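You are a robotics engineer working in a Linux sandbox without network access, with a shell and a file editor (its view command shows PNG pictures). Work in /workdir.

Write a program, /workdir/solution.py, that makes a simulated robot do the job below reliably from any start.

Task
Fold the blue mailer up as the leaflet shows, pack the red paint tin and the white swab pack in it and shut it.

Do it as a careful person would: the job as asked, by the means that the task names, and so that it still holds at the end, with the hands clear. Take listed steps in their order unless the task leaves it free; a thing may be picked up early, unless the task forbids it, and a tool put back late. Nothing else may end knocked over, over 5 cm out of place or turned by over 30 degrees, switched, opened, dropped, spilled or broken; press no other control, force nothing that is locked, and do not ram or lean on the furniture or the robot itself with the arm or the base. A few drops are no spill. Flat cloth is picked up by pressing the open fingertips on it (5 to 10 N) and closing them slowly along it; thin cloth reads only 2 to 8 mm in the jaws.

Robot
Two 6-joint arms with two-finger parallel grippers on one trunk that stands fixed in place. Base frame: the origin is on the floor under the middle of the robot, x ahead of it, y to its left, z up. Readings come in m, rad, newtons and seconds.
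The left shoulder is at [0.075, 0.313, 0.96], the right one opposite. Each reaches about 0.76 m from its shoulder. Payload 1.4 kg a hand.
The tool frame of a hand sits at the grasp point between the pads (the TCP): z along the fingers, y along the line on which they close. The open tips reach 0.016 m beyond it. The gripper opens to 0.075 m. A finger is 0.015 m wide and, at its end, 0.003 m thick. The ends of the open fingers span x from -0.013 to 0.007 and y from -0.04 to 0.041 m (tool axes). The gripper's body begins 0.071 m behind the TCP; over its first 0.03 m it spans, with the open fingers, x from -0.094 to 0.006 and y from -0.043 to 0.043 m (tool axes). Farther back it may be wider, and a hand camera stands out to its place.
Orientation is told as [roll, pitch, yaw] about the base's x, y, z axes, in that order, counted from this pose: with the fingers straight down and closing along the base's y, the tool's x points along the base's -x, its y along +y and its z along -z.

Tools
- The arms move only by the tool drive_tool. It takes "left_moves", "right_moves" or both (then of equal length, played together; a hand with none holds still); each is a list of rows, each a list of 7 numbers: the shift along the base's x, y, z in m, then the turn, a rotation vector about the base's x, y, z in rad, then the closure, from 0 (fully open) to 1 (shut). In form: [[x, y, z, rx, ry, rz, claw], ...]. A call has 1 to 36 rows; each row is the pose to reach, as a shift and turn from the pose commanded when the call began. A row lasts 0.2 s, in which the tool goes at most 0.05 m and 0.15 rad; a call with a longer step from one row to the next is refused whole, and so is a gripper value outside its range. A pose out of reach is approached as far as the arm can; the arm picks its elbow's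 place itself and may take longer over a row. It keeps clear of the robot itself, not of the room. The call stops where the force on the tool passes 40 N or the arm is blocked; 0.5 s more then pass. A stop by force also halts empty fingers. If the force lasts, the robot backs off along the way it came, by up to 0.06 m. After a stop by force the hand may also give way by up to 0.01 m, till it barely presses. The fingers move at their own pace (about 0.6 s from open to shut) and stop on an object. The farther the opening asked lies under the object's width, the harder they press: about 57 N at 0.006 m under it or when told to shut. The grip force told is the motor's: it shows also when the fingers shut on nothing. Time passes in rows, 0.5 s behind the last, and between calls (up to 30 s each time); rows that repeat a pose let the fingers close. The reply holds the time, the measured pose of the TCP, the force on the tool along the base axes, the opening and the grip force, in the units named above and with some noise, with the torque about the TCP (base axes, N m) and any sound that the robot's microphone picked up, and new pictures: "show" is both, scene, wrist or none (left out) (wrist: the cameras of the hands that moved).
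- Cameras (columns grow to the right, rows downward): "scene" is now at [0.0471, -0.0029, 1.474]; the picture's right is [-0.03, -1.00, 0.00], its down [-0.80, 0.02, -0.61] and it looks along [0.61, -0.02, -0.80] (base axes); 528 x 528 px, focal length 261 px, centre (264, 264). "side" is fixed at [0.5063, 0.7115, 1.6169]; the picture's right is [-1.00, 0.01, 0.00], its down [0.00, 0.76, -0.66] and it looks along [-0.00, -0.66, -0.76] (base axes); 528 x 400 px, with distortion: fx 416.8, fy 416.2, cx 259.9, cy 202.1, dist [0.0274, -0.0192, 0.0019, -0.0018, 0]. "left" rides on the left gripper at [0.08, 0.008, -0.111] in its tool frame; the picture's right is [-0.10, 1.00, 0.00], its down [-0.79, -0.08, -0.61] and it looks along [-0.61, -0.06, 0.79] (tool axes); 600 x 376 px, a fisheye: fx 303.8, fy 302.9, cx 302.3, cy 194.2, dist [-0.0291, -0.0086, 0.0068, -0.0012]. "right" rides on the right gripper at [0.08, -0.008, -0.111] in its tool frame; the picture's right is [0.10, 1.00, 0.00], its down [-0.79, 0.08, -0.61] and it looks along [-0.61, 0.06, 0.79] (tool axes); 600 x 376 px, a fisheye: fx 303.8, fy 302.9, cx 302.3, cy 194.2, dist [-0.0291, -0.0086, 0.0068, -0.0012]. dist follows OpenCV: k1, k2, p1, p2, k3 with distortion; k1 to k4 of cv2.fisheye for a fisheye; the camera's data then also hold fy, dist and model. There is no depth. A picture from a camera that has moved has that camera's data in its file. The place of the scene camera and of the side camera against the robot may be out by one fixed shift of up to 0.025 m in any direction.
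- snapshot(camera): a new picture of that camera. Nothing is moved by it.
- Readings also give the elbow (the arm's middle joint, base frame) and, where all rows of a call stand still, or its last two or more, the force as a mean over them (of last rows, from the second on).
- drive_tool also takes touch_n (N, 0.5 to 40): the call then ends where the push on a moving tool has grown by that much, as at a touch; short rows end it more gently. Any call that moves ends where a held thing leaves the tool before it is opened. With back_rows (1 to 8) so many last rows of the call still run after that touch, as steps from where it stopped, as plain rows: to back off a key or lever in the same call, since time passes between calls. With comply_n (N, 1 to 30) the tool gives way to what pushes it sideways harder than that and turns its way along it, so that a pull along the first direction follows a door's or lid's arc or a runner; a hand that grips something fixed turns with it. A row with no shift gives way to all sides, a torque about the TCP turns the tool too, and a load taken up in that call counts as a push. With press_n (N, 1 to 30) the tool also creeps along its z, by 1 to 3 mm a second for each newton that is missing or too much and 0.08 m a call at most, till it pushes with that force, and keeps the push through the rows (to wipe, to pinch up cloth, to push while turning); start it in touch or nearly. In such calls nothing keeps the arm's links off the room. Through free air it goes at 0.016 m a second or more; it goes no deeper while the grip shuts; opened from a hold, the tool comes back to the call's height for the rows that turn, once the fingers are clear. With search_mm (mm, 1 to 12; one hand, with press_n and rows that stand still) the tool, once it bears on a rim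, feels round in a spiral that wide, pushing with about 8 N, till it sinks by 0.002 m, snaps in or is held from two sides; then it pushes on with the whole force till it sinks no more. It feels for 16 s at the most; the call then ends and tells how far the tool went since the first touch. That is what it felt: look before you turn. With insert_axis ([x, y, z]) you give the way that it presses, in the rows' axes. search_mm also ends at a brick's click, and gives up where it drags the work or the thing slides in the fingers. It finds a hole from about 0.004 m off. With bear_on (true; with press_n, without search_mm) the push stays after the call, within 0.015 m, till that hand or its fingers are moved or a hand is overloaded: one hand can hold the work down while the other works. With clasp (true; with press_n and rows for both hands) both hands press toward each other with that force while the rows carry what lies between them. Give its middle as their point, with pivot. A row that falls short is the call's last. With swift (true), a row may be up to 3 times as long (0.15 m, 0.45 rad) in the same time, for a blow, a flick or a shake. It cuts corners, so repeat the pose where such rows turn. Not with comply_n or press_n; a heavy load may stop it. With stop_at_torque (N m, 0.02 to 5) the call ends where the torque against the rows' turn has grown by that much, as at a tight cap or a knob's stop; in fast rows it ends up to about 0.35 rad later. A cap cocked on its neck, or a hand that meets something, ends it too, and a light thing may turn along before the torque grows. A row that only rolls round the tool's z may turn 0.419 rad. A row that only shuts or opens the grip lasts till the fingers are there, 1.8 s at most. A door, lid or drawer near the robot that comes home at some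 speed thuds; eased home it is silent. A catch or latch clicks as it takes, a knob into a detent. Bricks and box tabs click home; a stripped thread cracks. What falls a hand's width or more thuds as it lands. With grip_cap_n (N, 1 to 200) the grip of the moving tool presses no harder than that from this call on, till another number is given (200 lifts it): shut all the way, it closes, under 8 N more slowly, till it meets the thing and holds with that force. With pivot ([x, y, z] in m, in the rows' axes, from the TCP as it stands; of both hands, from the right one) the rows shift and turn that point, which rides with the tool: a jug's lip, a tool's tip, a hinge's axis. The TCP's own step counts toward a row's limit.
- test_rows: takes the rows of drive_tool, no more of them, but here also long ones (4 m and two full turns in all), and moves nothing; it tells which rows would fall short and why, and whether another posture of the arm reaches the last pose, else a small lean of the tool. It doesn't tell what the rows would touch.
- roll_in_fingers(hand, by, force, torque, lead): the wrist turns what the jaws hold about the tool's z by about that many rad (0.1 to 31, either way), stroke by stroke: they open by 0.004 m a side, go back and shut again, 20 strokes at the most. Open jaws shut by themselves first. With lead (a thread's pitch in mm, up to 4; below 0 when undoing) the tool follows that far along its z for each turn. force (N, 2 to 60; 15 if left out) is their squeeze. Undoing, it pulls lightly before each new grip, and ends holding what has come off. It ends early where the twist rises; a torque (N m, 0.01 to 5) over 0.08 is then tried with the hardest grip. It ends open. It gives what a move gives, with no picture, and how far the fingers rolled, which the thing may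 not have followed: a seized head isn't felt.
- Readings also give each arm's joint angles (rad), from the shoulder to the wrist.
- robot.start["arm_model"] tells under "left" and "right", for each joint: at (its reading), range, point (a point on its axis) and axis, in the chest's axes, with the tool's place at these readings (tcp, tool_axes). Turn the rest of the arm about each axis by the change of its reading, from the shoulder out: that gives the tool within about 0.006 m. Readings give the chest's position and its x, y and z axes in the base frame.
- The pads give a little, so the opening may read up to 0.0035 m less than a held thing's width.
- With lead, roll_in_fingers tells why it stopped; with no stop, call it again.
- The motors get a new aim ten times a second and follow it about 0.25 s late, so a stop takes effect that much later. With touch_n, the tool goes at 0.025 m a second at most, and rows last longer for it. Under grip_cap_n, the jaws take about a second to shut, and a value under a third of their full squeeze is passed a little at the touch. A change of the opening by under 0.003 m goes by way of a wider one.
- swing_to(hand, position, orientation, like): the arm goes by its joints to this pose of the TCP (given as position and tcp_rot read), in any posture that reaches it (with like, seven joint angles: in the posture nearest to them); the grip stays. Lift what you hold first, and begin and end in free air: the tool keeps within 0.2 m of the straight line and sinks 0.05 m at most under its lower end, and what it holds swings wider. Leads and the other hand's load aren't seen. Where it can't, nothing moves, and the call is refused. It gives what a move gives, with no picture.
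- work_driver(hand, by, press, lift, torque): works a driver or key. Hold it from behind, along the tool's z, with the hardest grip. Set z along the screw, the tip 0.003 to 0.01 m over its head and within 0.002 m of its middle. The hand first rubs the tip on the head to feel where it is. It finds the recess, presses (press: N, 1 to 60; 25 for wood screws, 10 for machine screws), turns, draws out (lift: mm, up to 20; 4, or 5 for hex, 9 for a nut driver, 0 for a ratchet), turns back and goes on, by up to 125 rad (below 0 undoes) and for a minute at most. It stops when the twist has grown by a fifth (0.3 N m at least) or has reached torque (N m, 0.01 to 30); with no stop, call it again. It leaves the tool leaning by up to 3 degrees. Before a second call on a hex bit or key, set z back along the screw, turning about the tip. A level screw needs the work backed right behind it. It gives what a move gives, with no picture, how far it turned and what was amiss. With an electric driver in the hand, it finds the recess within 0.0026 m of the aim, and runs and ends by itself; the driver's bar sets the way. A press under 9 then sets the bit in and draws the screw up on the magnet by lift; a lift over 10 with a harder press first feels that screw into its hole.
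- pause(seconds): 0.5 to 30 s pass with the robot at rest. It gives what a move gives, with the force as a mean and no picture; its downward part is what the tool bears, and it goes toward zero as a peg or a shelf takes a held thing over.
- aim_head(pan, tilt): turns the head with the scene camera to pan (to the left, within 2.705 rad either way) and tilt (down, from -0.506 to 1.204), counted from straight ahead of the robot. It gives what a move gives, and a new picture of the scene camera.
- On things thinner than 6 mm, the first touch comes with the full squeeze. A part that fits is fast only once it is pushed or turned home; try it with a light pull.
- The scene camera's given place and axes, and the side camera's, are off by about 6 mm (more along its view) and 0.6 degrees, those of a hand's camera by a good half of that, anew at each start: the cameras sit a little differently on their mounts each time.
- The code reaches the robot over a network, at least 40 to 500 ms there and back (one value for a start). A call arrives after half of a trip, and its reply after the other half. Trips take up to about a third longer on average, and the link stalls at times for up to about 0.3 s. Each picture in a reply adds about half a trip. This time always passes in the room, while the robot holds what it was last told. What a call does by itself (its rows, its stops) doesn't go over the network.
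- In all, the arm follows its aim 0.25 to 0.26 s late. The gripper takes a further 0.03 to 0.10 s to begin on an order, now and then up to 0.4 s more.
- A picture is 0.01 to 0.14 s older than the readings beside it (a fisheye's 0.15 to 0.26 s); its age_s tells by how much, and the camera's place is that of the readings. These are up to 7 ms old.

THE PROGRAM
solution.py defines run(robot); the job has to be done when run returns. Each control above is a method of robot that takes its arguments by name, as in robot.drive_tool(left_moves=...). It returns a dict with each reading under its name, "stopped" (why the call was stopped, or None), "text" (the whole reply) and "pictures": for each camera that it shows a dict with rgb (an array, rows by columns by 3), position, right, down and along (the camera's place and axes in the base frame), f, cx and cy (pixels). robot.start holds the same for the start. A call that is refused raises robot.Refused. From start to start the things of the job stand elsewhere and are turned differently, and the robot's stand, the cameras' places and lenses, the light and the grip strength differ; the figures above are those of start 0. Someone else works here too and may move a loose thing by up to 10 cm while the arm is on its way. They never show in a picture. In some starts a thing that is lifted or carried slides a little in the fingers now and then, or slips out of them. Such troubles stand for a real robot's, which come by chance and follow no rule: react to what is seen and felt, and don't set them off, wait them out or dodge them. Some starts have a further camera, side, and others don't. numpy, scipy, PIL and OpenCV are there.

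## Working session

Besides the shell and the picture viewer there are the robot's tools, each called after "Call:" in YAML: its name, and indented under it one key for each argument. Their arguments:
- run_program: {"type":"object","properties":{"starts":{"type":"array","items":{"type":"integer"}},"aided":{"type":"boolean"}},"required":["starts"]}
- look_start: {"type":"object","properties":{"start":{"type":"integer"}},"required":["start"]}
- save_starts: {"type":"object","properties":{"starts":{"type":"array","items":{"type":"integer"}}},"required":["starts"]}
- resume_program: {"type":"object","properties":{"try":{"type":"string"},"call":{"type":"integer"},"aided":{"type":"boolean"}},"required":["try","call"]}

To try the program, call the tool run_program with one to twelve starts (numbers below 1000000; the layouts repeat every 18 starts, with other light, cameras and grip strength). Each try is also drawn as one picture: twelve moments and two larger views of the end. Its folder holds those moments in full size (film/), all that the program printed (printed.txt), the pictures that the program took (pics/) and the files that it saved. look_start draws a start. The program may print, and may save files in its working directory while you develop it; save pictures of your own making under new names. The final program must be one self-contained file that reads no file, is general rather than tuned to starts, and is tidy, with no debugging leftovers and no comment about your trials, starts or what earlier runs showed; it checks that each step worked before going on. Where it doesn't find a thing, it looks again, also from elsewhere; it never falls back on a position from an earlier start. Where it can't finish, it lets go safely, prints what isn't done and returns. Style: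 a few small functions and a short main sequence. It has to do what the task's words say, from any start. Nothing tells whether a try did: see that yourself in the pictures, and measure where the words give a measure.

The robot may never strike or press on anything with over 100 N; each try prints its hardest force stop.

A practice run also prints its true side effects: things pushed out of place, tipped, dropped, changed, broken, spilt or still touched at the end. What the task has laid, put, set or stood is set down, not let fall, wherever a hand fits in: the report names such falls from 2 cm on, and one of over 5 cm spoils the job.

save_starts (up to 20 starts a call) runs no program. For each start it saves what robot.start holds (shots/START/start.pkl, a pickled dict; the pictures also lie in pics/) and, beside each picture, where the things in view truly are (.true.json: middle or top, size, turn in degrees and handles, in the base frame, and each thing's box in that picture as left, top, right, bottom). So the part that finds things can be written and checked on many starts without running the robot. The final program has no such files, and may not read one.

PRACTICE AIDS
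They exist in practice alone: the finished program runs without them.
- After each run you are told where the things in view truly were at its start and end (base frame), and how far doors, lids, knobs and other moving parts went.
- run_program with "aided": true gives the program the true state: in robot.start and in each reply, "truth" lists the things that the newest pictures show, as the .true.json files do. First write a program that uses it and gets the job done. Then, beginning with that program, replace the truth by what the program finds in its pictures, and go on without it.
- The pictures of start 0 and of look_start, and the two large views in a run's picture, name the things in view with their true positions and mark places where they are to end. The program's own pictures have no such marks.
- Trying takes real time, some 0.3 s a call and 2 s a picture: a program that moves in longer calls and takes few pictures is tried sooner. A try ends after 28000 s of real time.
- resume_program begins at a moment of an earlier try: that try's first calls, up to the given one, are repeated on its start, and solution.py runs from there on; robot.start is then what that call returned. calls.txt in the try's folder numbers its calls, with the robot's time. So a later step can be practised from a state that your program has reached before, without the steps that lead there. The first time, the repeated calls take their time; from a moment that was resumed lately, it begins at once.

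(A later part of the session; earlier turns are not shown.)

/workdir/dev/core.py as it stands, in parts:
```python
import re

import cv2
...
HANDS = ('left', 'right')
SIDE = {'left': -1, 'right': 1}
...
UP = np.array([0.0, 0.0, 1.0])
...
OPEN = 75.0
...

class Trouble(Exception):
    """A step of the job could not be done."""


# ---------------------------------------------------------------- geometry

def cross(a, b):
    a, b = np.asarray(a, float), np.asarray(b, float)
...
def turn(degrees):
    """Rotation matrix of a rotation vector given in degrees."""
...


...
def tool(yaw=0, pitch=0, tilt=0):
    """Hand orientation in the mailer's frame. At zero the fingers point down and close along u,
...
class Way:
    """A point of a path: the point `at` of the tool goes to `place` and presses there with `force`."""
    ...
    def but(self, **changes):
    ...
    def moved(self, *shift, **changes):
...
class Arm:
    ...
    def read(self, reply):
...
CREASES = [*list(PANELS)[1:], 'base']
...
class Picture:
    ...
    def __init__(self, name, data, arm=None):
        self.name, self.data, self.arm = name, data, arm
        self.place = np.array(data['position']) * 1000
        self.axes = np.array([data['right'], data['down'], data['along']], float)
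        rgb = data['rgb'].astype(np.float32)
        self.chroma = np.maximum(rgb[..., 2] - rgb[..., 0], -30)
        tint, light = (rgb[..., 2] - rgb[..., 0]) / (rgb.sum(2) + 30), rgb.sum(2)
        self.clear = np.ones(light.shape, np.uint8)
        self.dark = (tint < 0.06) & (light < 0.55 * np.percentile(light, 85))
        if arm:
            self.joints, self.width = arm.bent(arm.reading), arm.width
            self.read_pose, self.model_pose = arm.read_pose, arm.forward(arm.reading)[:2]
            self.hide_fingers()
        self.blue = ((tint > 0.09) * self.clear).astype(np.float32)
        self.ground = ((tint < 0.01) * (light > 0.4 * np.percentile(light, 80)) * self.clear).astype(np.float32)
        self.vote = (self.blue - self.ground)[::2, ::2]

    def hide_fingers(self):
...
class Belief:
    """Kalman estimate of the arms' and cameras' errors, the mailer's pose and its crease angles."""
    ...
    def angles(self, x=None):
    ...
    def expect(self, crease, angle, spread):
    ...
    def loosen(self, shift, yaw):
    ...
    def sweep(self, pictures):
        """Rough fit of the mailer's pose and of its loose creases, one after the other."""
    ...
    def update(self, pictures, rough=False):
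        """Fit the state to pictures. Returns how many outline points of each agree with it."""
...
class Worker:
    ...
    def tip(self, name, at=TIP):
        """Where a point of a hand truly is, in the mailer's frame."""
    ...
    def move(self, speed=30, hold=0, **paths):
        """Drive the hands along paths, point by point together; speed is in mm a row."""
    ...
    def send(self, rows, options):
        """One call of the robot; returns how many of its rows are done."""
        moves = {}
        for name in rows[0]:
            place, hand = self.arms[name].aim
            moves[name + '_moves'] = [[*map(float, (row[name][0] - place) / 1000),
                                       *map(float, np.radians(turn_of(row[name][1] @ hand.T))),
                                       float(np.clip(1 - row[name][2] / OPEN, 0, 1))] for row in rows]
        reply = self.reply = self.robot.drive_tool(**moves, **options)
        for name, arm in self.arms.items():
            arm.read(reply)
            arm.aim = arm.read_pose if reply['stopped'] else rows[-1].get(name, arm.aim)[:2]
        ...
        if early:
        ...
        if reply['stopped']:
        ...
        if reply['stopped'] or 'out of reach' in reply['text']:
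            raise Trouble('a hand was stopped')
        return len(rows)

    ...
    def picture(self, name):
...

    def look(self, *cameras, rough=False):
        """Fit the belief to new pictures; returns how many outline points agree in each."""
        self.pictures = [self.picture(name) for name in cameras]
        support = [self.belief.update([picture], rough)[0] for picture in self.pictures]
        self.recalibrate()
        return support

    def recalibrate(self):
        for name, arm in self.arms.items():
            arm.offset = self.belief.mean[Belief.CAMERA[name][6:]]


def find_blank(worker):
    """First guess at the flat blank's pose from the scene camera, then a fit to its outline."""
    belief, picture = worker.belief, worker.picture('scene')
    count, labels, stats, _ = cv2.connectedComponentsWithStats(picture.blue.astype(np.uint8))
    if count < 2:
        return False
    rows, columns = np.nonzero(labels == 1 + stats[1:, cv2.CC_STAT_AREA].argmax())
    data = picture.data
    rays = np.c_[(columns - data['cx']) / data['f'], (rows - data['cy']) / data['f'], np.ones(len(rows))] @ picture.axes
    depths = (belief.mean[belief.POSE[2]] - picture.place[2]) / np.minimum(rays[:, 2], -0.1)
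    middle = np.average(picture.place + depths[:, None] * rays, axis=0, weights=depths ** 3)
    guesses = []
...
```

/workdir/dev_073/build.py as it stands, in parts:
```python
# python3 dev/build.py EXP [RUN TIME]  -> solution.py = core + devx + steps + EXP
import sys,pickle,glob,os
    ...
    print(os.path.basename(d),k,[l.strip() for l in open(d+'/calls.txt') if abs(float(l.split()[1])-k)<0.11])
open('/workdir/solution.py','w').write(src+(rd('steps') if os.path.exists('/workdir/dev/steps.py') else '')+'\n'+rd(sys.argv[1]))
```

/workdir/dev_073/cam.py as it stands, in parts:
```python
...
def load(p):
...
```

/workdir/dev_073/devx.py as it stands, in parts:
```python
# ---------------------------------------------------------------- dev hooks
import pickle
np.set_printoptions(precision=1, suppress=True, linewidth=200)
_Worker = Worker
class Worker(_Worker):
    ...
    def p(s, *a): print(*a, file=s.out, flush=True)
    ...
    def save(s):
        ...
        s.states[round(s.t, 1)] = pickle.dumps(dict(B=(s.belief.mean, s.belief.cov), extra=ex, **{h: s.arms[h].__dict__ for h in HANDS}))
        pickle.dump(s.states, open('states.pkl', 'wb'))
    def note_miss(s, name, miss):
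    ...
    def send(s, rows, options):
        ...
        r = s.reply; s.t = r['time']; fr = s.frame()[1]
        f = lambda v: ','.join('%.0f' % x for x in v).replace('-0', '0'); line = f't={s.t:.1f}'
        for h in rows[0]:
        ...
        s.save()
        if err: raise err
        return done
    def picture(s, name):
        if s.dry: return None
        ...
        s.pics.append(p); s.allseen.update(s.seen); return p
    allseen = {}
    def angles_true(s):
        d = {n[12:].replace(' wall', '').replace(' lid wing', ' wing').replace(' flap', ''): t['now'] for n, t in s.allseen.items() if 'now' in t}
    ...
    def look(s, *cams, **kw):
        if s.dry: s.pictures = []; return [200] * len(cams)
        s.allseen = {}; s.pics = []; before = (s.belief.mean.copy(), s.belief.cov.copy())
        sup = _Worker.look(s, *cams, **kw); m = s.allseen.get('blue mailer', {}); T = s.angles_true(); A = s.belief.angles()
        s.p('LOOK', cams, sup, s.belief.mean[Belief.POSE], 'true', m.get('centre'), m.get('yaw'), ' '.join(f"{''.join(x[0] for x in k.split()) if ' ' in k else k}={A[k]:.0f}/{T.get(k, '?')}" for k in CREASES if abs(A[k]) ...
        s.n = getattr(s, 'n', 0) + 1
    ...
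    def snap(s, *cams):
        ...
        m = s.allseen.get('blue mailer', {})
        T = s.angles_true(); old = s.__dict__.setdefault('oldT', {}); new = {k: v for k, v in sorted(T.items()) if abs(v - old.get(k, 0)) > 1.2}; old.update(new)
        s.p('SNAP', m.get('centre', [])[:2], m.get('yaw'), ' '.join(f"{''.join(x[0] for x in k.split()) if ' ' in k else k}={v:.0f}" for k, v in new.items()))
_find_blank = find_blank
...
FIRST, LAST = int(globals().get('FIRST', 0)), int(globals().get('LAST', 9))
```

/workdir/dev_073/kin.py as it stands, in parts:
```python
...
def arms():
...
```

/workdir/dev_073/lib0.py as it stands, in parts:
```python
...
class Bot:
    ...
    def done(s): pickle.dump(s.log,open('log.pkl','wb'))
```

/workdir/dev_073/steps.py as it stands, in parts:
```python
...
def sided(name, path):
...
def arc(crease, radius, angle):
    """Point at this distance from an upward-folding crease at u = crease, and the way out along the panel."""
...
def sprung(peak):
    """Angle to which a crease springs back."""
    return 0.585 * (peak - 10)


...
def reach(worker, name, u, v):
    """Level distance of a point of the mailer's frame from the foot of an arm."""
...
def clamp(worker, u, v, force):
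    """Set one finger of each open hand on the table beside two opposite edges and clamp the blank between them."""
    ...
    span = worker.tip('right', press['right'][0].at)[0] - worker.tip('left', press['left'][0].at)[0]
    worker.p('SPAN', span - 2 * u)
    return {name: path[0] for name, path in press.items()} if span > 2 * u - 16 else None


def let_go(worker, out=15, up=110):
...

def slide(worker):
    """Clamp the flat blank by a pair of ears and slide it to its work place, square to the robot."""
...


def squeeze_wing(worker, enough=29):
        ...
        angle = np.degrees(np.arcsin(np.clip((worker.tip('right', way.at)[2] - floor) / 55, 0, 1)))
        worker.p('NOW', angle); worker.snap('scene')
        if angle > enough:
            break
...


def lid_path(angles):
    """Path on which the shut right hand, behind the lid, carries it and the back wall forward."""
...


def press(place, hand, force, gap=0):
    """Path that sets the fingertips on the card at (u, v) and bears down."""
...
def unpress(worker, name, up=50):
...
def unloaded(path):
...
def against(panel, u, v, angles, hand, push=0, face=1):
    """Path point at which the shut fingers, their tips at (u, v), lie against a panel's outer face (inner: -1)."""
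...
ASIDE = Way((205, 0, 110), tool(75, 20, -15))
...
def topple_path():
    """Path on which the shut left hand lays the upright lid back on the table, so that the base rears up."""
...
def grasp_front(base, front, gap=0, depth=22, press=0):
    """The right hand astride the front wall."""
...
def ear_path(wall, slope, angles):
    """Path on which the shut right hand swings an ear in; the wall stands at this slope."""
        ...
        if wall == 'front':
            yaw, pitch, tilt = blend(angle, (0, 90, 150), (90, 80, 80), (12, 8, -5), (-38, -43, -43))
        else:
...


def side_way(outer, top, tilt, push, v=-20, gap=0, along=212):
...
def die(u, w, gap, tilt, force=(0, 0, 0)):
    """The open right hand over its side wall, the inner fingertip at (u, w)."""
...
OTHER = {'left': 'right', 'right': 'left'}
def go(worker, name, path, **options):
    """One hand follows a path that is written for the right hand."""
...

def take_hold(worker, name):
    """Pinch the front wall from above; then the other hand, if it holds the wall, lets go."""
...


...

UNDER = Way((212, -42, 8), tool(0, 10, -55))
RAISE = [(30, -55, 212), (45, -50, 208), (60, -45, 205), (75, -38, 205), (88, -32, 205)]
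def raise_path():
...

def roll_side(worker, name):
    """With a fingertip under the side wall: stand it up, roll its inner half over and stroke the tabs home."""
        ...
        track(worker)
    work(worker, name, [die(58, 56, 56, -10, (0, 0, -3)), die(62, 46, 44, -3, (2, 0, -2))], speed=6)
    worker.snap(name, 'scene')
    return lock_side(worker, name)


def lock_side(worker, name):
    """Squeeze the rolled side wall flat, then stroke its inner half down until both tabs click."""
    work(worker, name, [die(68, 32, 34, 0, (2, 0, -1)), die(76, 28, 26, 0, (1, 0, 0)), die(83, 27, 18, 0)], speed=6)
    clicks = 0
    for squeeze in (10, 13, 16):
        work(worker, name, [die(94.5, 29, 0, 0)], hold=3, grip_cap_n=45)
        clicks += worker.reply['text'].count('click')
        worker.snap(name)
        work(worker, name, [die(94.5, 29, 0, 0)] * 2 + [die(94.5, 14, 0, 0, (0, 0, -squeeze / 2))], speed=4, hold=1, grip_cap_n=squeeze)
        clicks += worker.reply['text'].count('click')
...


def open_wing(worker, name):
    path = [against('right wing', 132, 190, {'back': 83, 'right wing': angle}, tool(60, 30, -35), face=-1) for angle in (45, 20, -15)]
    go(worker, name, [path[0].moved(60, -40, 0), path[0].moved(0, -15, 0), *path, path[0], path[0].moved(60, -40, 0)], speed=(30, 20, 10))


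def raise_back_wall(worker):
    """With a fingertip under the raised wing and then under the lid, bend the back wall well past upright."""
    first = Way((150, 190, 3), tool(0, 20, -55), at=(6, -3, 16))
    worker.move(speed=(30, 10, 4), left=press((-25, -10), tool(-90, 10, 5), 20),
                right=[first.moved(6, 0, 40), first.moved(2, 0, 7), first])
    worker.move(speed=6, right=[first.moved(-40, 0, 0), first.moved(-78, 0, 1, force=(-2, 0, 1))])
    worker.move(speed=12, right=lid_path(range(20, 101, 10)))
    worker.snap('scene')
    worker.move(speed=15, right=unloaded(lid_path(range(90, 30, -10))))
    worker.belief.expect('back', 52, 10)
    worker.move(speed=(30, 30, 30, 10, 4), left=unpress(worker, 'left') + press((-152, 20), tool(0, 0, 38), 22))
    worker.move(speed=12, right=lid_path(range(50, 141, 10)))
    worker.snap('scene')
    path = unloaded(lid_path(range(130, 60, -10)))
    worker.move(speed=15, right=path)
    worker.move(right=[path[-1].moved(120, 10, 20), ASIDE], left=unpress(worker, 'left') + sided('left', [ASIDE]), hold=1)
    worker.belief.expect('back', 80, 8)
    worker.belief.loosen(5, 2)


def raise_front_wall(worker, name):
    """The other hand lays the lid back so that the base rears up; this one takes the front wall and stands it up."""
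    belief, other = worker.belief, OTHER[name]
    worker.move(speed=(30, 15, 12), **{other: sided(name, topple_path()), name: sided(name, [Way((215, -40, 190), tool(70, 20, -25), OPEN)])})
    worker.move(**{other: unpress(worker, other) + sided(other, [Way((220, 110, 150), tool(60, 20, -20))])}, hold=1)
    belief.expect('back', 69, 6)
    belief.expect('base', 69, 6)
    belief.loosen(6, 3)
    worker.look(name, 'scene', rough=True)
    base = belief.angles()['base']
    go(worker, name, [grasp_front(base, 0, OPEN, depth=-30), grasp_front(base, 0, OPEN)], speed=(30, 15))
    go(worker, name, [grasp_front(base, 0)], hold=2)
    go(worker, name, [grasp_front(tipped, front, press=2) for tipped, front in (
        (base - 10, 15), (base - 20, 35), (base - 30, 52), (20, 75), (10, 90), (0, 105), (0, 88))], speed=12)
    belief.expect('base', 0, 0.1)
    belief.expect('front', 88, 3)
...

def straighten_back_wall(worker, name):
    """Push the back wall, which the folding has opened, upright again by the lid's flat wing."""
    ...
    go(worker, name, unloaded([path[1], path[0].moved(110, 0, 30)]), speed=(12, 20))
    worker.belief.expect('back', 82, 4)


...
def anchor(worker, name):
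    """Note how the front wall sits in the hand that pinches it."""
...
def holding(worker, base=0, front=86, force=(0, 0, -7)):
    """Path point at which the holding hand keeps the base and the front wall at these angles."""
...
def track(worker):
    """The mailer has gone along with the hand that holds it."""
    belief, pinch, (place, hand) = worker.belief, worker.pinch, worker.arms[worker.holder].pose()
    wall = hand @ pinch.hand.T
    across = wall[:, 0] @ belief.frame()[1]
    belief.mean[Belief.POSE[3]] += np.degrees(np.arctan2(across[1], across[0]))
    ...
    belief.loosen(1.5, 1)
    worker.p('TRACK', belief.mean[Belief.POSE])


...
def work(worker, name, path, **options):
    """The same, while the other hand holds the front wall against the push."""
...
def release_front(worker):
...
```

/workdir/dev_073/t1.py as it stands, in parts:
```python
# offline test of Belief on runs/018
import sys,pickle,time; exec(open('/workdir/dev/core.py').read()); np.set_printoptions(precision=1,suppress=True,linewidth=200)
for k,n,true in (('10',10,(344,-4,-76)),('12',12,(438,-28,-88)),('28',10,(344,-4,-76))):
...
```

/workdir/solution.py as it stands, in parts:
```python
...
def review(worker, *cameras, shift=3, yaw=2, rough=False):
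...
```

View /workdir/pics/a.png

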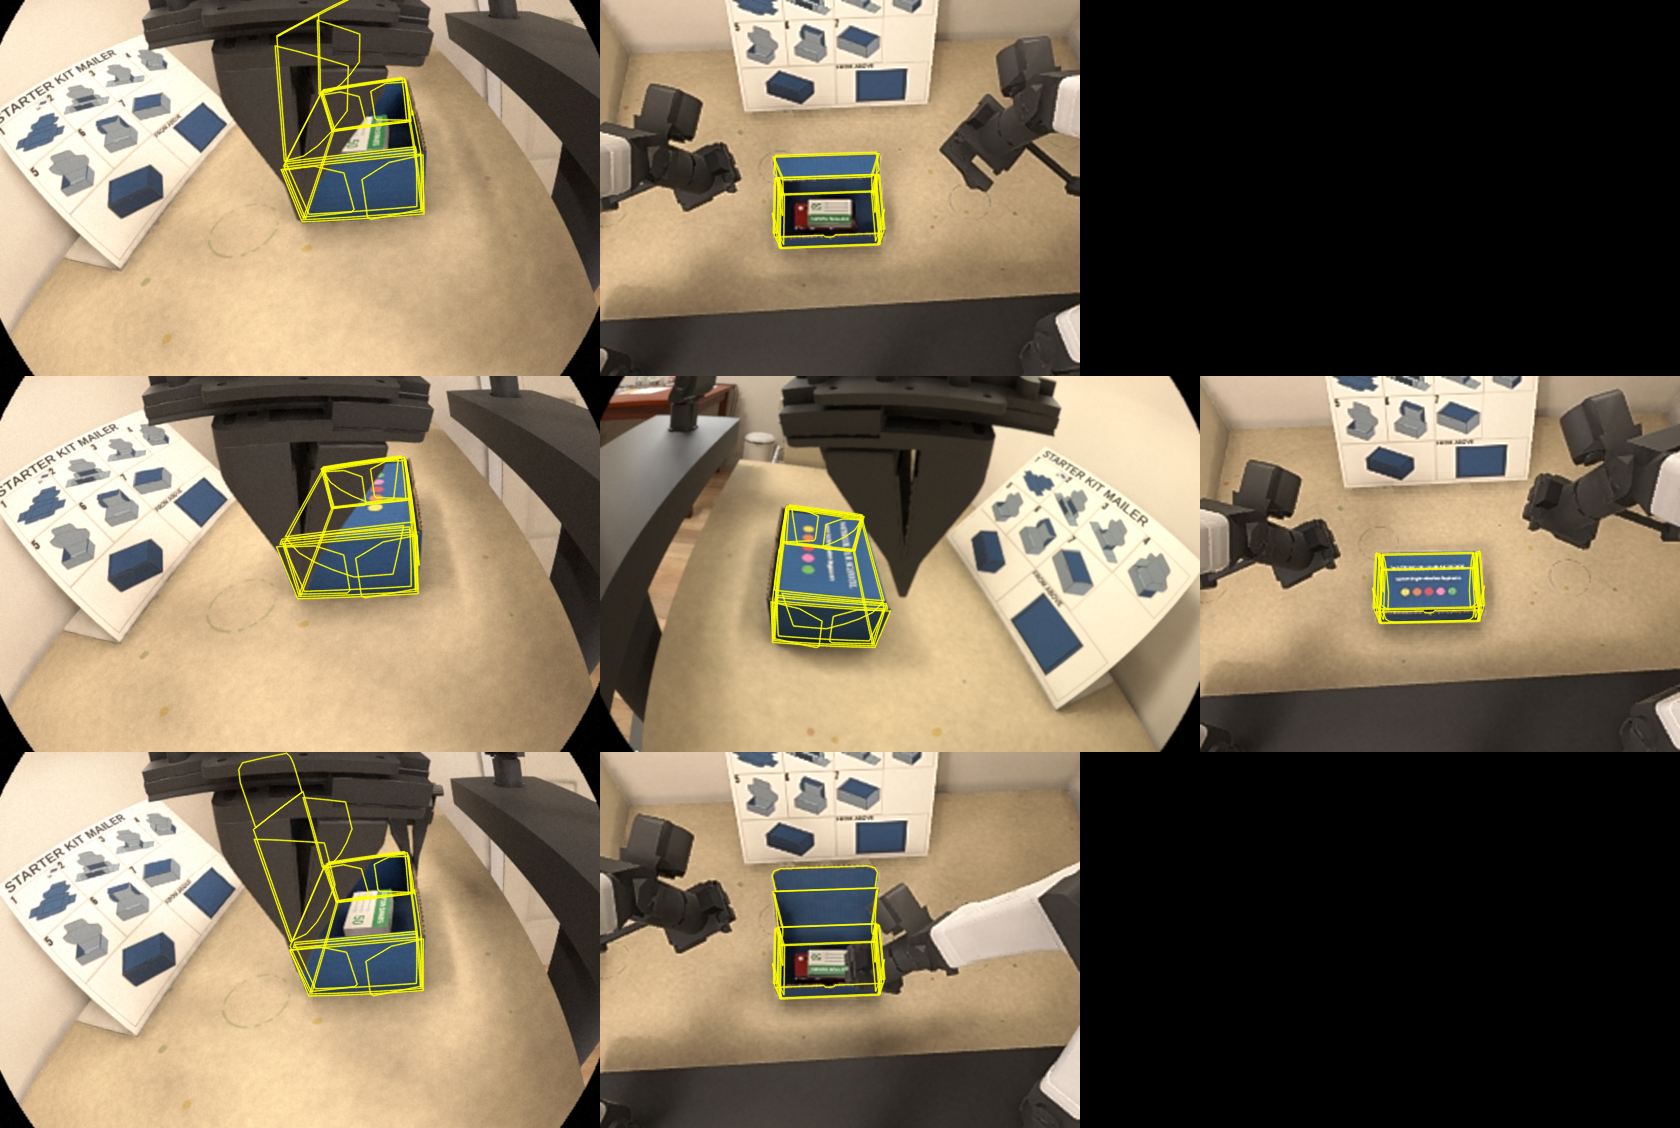

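```bash
cd /workdir; python3 - <<'E'
s=open('dev/core.py').read()
s=s.replace('''        self.vote = (self.blue - self.ground)[::2, ::2]
''','''        _, labels, stats, _ = cv2.connectedComponentsWithStats(self.ground.astype(np.uint8))
        self.vote = (self.blue - self.ground * (stats[labels, cv2.CC_STAT_AREA] > 0.015 * light.size))[::2, ::2]
''')
s=s.replace('''    def look(self, *cameras, rough=False):
        """Fit the belief to new pictures; returns how many outline points agree in each."""
        self.pictures = [self.picture(name) for name in cameras]
        support = [self.belief.update([picture], rough)[0] for picture in self.pictures]
        self.recalibrate()
        return support
''','''    def look(self, *cameras, rough=False):
        """Fit the belief to new pictures. If they do not agree with it, search again for a mailer
        that has been moved. Returns whether they agree."""
        self.pictures, fits = [self.picture(name) for name in cameras], []
        for doubt in ((0, 0), (50, 12)):
            belief = copy.deepcopy(self.belief)
            belief.loosen(*doubt)
            if not rough or any(doubt):
                belief.sweep(self.pictures)
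            support = [belief.update([picture], rough)[0] for picture in self.pictures]
            agreement = np.mean([belief.agreement(picture) for picture in self.pictures])
            fits.append((sum(support) * agreement ** 4, agreement, belief))
            self.note_fit(support, agreement)
            if agreement > 0.92:
                break
        _, agreement, belief = max(fits, key=lambda fit: fit[0])
        self.belief.mean, self.belief.cov = belief.mean, belief.cov
        self.recalibrate()
        return agreement > 0.85

    def note_fit(self, support, agreement):
        pass
''')
s=s.replace("import re\n","import copy\nimport re\n",1)
s=s.replace('''class Trouble(Exception):
    """A step of the job could not be done."""
''','''class Trouble(Exception):
    """A step of the job could not be done."""


class Mishap(Trouble):
    """A try has gone wrong; it can be made again."""
''')
s=s.replace("raise Trouble('a hand was stopped')","raise Mishap('a hand was stopped')")
open('dev/core.py','w').write(s)

s=open('dev/devx.py').read()
s=s.replace("import pickle\n","import pickle, time\ncv2.setNumThreads(1); T0 = time.time()\n",1)
s=s.replace("        if err: raise err\n","        if err: raise err\n        if time.time() > globals().get('GUARD', 1e12): raise Trouble('wall clock')\n")
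s=s.replace("line = f't={s.t:.1f}'","line = f't={s.t:.1f}/{time.time() - T0:.0f}'")
s=s.replace("if s.dry: s.pictures = []; return [200] * len(cams)","if s.dry: s.pictures = []; return True")
s=s.replace("s.allseen = {}; s.pics = []; before","s.allseen = {}; s.pics = []; s.fits = []; before")
s=s.replace("s.p('LOOK', cams, sup, s.belief.mean[Belief.POSE], 'true', m.get('centre'), m.get('yaw'),","s.p('LOOK %.0f' % s.t, ''.join(c[0] for c in cams), *s.fits, s.belief.mean[Belief.POSE[[0, 1, 3]]].round(), 'T', *[round(x * 1000) for x in m.get('centre', [])[:2]], m.get('yaw'),")
s=s.replace('''={A[k]:.0f}/{T.get(k, '?')}" for k in CREASES if abs(A[k]) > 2 or abs(T.get(k, 0)) > 2))''','''={A[k]:.0f}/{T[k]:.0f}" for k in CREASES if k in T and (abs(A[k] - T[k]) > 4 or abs(T[k] - s.oldT.get(k, 0)) > 2))); s.oldT.update(T)''')
s=s.replace("    allseen = {}\n","    allseen = {}; oldT = {}\n    def note_fit(s, support, agreement): s.fits.append('%s%.2f' % (str(support).replace(' ', ''), agreement))\n")
s=s.replace("old = s.__dict__.setdefault('oldT', {})","old = s.oldT")
s=s.replace("s.p('SNAP', m.get('centre', [])[:2], m.get('yaw'),","s.p('SNAP %.0f' % s.t, *[round(x * 1000) for x in m.get('centre', [])[:2]], m.get('yaw'),")
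s=s.replace("abs(v - old.get(k, 0)) > 1.2}","abs(v - old.get(k, 0)) > 2}")
s=s.replace('''        pickle.dump(s.states, open('states.pkl', 'wb'))''','''        if not s.__dict__.get('sf'): s.sf = open('states.pkl', 'wb')
        pickle.dump({round(s.t, 1): s.states.pop(round(s.t, 1))}, s.sf); s.sf.flush()''')
open('dev/devx.py','w').write(s)

open('dev/build.py','w').write('''# python3 dev/build.py EXP [RUN TIME] [GUARD=minutes] [FIRST=n] [LAST=n] -> solution.py = core + devx + steps + EXP
import sys,pickle,glob,os,time
rd=lambda n: open(f'/workdir/dev/{n}.py').read()
opt=dict(a.split('=') for a in sys.argv[1:] if '=' in a); args=[a for a in sys.argv[1:] if '=' not in a]
src=rd('core')+rd('devx')
if len(args)>1:
    d=sorted(glob.glob(f'/workdir/runs/{args[1]}*'))[0]; st={}; f=open(d+'/states.pkl','rb')
    try:
        while 1: st.update(pickle.load(f))
    except EOFError: pass
    t=float(args[2]); k=min(st,key=lambda x:abs(x-t))
    src+=f'\\nSTATE={st[k]!r}\\n'
    print(os.path.basename(d),k,[l.strip() for l in open(d+'/calls.txt') if abs(float(l.split()[1])-k)<0.11])
for k,v in opt.items(): src+=f"\\n{k} = {time.time()+60*float(v) if k=='GUARD' else v}\\n"
open('/workdir/solution.py','w').write(src+rd('steps')+'\\n'+'\\n'.join(rd(n) for n in args[0].split('+')))
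''')

s=open('dev/steps.py').read()
a=s.index('def slide(worker):'); b=s.index('def lid_path(')
s=s[:a]+'''def review(worker, *cameras, shift=3, yaw=2, expected=()):
    """Look at the mailer, which may have shifted and whose creases may or may not have the expected angles."""
    worker.belief.loosen(shift, yaw)
    for crease, angle in dict(expected).items():
        worker.belief.expect(crease, angle, 18)
    if not worker.look(*cameras, 'scene'):
        worker.p('DISAGREE')
    return worker.belief.angles()


def slide(worker, tolerance=15):
    """Clamp the flat blank by a pair of ears and slide it to its work place, square to the robot."""
    belief, goal, index = worker.belief, worker.place, Belief.POSE[[0, 1, 3]]
    worker.placed = True
    for _ in range(5):
        *now, yaw = belief.mean[index]
        shift = turn(-yaw * UP) @ [*np.subtract(goal, now), 0]
        if np.linalg.norm(shift) < tolerance and abs(yaw + 90) < tolerance / 3.5:
            return
        far = max(reach(worker, name, s * 111, 80) for name, s in SIDE.items()) > 550
        held = clamp(worker, 148, -75 if far else 80, 7)
        if held:
            paths = {name: [] for name in HANDS}
            for share in np.linspace(0, 1, 6):
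                part = turn(share * (-90 - yaw) * UP)
                for name, way in held.items():
                    paths[name].append(way.but(place=part @ way.place + share * shift, hand=part @ way.hand,
                                               force=part @ (way.force * [1, 1, 0.4])))
            worker.move(speed=10, hold=1, **paths)
            belief.mean[index] = *goal, -90
        let_go(worker)
        review(worker, *HANDS, shift=8 + 0.1 * np.linalg.norm(shift), yaw=3 + 0.1 * abs(yaw + 90))
    raise Trouble('the mailer does not slide into place')


def squeeze_wing(worker):
    """Clamp the lid by its wings and bend the right one up, so that a fingertip can get under it.
    The clamp eases as the wing rises, or the blank would shoot away when the crease gives."""
    held, angle = clamp(worker, 142, 197, 11), 0
    if held:
        way = held['right']
        floor = worker.tip('right', way.at)[2]
        for drive in np.arange(2.5, 6.6, 0.65):
            edge, out = arc(87, 55, angle + 11)[0], arc(87, 55, angle + 6)[1]
            force = -np.interp(angle, (5, 15, 22), (11, 7.5, 6.5)) * out + drive * np.array([-out[2], 0, out[0]])
            worker.move(speed=4, right=[way.but(place=edge + [2, 197, floor - 1.5], force=force)],
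                        left=[held['left'].but(force=(-force[0], 0, -3))])
            angle = np.degrees(np.arcsin(np.clip((worker.tip('right', way.at)[2] - floor) / 55, 0, 1)))
            worker.p('NOW', round(angle))
            if angle > 29:
                break
        worker.snap('scene')
    let_go(worker, 30, 60)
    review(worker, 'right', shift=8, yaw=3, expected={'right wing': sprung(max(10, angle))})
    return angle > 24


'''+s[b:]
s=s.replace("return 0.585 * (peak - 10)","return 0.56 * (peak - 10)")
s=s.replace("    worker.p('SPAN', span - 2 * u)\n","    worker.p('SPAN', round(span - 2 * u))\n")

a=s.index('def take_hold('); b=s.index('UNDER = Way')
s=s[:a]+'''def pinches(worker, name):
    """Whether there is card between the shut fingers."""
    return 1.2 < worker.arms[name].width < 5.5


def take_hold(worker, name):
    """Pinch the front wall from above; then the other hand, if it holds the wall, lets go."""
    front = 88 if worker.holder else min(88, worker.belief.angles()['front'])
    gap = 30 if front > 75 else 60
    above = grasp_front(0, front, gap, -25)
    paths = {name: sided(name, [above.moved(40, 0, 30), above, grasp_front(0, front, gap)])}
    if worker.holder:
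        paths[worker.holder] = [holding(worker, front=88, force=(0, 0, 0))]
    worker.move(speed=(30, 20, 12), **paths)
    go(worker, name, [grasp_front(0, front)], hold=2)
    if not pinches(worker, name):
        go(worker, name, [grasp_front(0, front, gap), above])
        raise Mishap('the front wall is not in the fingers')
    if worker.holder:
        release_front(worker)
    if front < 80:
        go(worker, name, [grasp_front(0, angle, press=3) for angle in np.linspace(front, 88, 4)], speed=10)
    worker.belief.expect('front', 88, 2)
    anchor(worker, name)


def fold_ear(worker, name, wall):
    """Swing an ear in and on almost flat against its wall, so that it springs back to a right angle."""
    slope = worker.belief.angles()[wall]
    if wall == 'back':
        path = ear_path(wall, min(slope, 73), [*range(0, 166, 15), 172])
        entry = [path[0].moved(70, 10, 50), path[0].moved(40, 18, 5), path[0].moved(0, 18, 0)]
        leave = [path[4].moved(70, -10, 30)]
    else:
        path = ear_path(wall, slope, [*range(0, 151, 15), 160])
        entry, leave = [path[0].moved(20, -15, 60), path[0].moved(0, -10, 0)], []
    go(worker, name, unloaded(entry) + path, speed=(30, 15, 15, 10))
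    worker.snap('scene')
    go(worker, name, unloaded(path[-2:3:-1] + leave + [ASIDE]), speed=20)


'''+s[b:]
s=s.replace("(0, 90, 150), (90, 80, 80)","(0, 90, 150), (90, 80, 80)")

a=s.index('def roll_side('); b=s.index('def lock_side(')
s=s[:a]+'''def propping(outer, top, along, v, yaw, pitch, tilt, gap, push):
    """The open right hand with one fingertip on the side wall and the other toward the back of the lid's wing."""
    way = against('right inner', along, v, {'right outer': outer, 'right top': top}, tool(yaw, pitch, tilt), push)
    return way.but(gap=gap, at=(0, gap / 2, 16))


def turn_over_propped(worker, name):
    """Stand the first side wall up and turn its inner half level. Until that half lies over the ears, the back wall
    springs open, so the hand's other finger holds it upright by the lid's wing."""
    work(worker, name, raise_path()[:4], speed=12)
    for _ in range(3):
        work(worker, name, [propping(*row, 1) for row in (
            (74, 0, 200, 20, 30, 5, -50, 50), (74, 0, 190, 43, 58, -9, -58, OPEN), (86, 0, 186, 43, 62, -9, -58, OPEN),
            (85, 0, 200, 15, 72, 0, -58, OPEN), (88, 0, 210, 2, 80, 20, -58, 72))], speed=(12, 12, 8))
        track(worker)
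        if review(worker, shift=0, yaw=0, expected={'back': 90, name + ' outer': 88})['back'] > 80:
            break
    else:
        raise Trouble('the back wall cannot be propped up')
    for part in (((91, 10, 210, 4, 80, 21, -58), (91, 25, 210, 7, 78, 23, -58), (91, 40, 208, 9, 76, 24, -60), (91, 55, 200, 10, 75, 24, -60)),
                 ((91, 72, 192, 10, 75, 24, -60), (91, 90, 186, 10, 75, 24, -60))):
        work(worker, name, [propping(*row, 72, 4) for row in part], speed=6)
        worker.snap('scene')
    work(worker, name, [propping(*row, 66, 4.5) for row in (
        (91, 94, 187, 14, 50, 28, -50), (91, 97, 189, 10, 25, 28, -35), (91, 100, 192, 0, 0, 22, -15))], speed=9)
    track(worker)
    worker.snap('scene')


def turn_over(worker, name):
    """Stand the second side wall up and turn its inner half level."""
    work(worker, name, raise_path()[:-1] + [side_way(88, 0, -30, 1.5, -10, 66)], speed=12)
    track(worker)
    worker.snap('scene')
    for part in (((10, 212), (25, 212), (40, 210), (55, 204)), ((70, 197), (85, 193), (100, 192))):
        work(worker, name, [side_way(91, top, top / 7 - 29, 4, 0, 66, along) for top, along in part], speed=6)
        track(worker)
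    worker.snap('scene')


'''+s[b:]
s=s.replace('''    work(worker, name, [die(68, 32, 34, 0, (2, 0, -1)), die(76, 28, 26, 0, (1, 0, 0)), die(83, 27, 18, 0)], speed=6)
    clicks = 0
    for squeeze in (10, 13, 16):
''','''    work(worker, name, [die(58, 56, 56, -10, (0, 0, -3)), die(62, 46, 44, -3, (2, 0, -2))], speed=6)
    worker.snap('scene')
    work(worker, name, [die(68, 32, 34, 0, (2, 0, -1)), die(76, 28, 26, 0, (1, 0, 0)), die(83, 27, 18, 0)], speed=6)
    clicks = 0
    for squeeze in (10, 13, 16) if worker.tip(name)[2] < 42 else ():
''')
s=s.replace("        worker.snap(name)\n        work(worker, name, [die(94.5, 29, 0, 0)] * 2","        worker.snap('scene')\n        work(worker, name, [die(94.5, 29, 0, 0)] * 2")
s=s.replace("        worker.snap(name)\n        work(worker, name, [die(94.5, 22, 0, 0)","        worker.snap('scene')\n        work(worker, name, [die(94.5, 22, 0, 0)")

a=s.index('def open_wing('); b=s.index('def straighten_back_wall(')
s=s[:a]+'''def open_wing(worker, name):
    """Push the raised wing of the lid back, out of the side wall's way."""
    first = max(45, worker.belief.angles()[name + ' wing'] + 20)
    path = [against('right wing', 132, 190, {'back': 83, 'right wing': angle}, tool(60, 30, -35), face=-1) for angle in (first, 20, -18)]
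    go(worker, name, [path[0].moved(60, -40, 0), path[0].moved(0, -15, 0), *path, path[0], path[0].moved(60, -40, 0)], speed=(30, 20, 10))
    worker.belief.expect(name + ' wing', 12, 5)


def lift_lid(worker):
    """With a fingertip under the raised wing and then under the lid, bend the back wall up."""
    first = Way((150, 190, 3), tool(0, 20, -55), at=(6, -3, 16))
    worker.move(speed=(30, 10, 4), left=press((-25, -10), tool(-90, 10, 5), 20),
                right=[first.moved(6, 0, 40), first.moved(2, 0, 7), first])
    worker.move(speed=6, right=[first.moved(-40, 0, 0), first.moved(-78, 0, 1, force=(-2, 0, 1))])
    worker.move(speed=12, right=lid_path(range(20, 101, 10)))
    worker.snap('scene')
    worker.move(speed=15, right=unloaded(lid_path(range(90, 20, -10))))
    worker.move(left=unpress(worker, 'left'))


def overbend_back_wall(worker):
    """Carry the lid on until the ears bear on the side panels, so that the back wall stays as steep as it can."""
    worker.move(speed=(30, 30, 10, 4), left=press((-152, 20), tool(0, 0, 38), 22))
    worker.move(speed=12, right=lid_path([*range(40, 141, 10), 146]))
    worker.snap('scene')
    path = unloaded(lid_path(range(130, 40, -10)))
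    worker.move(speed=15, right=path)
    worker.move(right=[path[-1].moved(120, 10, 20), ASIDE], left=unpress(worker, 'left') + sided('left', [ASIDE]), hold=1)


def topple(worker, name):
    """The other hand lays the lid back, so that the base rears up and this one can get at the front wall."""
    other = OTHER[name]
    worker.move(speed=(30, 15, 12), **{other: sided(name, topple_path()), name: sided(name, [Way((215, -40, 190), tool(70, 20, -25), OPEN)])})
    worker.move(**{other: unpress(worker, other) + sided(other, [Way((220, 110, 150), tool(60, 20, -20))])}, hold=1)


def stand_front_wall(worker, name):
    """Take the front wall of the toppled mailer and lay the base down under it."""
    belief = worker.belief
    base = belief.angles()['base']
    hand = grasp_front(max(base, 58), 0).hand
    above, astride = (grasp_front(base, 0, OPEN, depth).but(hand=hand) for depth in (-30, 22))
    go(worker, name, [above, astride], speed=(30, 15))
    go(worker, name, [astride.but(gap=0)], hold=2)
    if not pinches(worker, name):
        go(worker, name, [astride, above])
        raise Mishap('the front wall is not in the fingers')
    go(worker, name, [grasp_front(tipped, front, press=2) for tipped, front in (
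        (base - 8, 18), (base - 17, 37), (base - 26, 54), (20, 75), (10, 90), (0, 105), (0, 88))], speed=12)
    belief.expect('base', 0, 0.05)
    belief.expect('front', 88, 3)
    anchor(worker, name)


'''+s[b:]
s=s.replace('''    worker.belief.expect('back', 82, 4)
''','')
s=s.replace('''    """The mailer has gone along with the hand that holds it."""
''','''    """The mailer has gone along with the hand that holds it."""
    if not pinches(worker, worker.holder):
        raise Mishap('the mailer has slipped out of the fingers')
''')
s=s.replace("    worker.p('TRACK', belief.mean[Belief.POSE])\n","")
open('dev/steps.py','w').write(s)
E
grep -n "def fold_wing" -A 26 dev/steps.py | grep -n snap; grep -n "snap" dev/steps.py | wc -l
```

```text
17:505-        worker.snap(name)
19:507-    worker.snap(name, 'scene')
18
```

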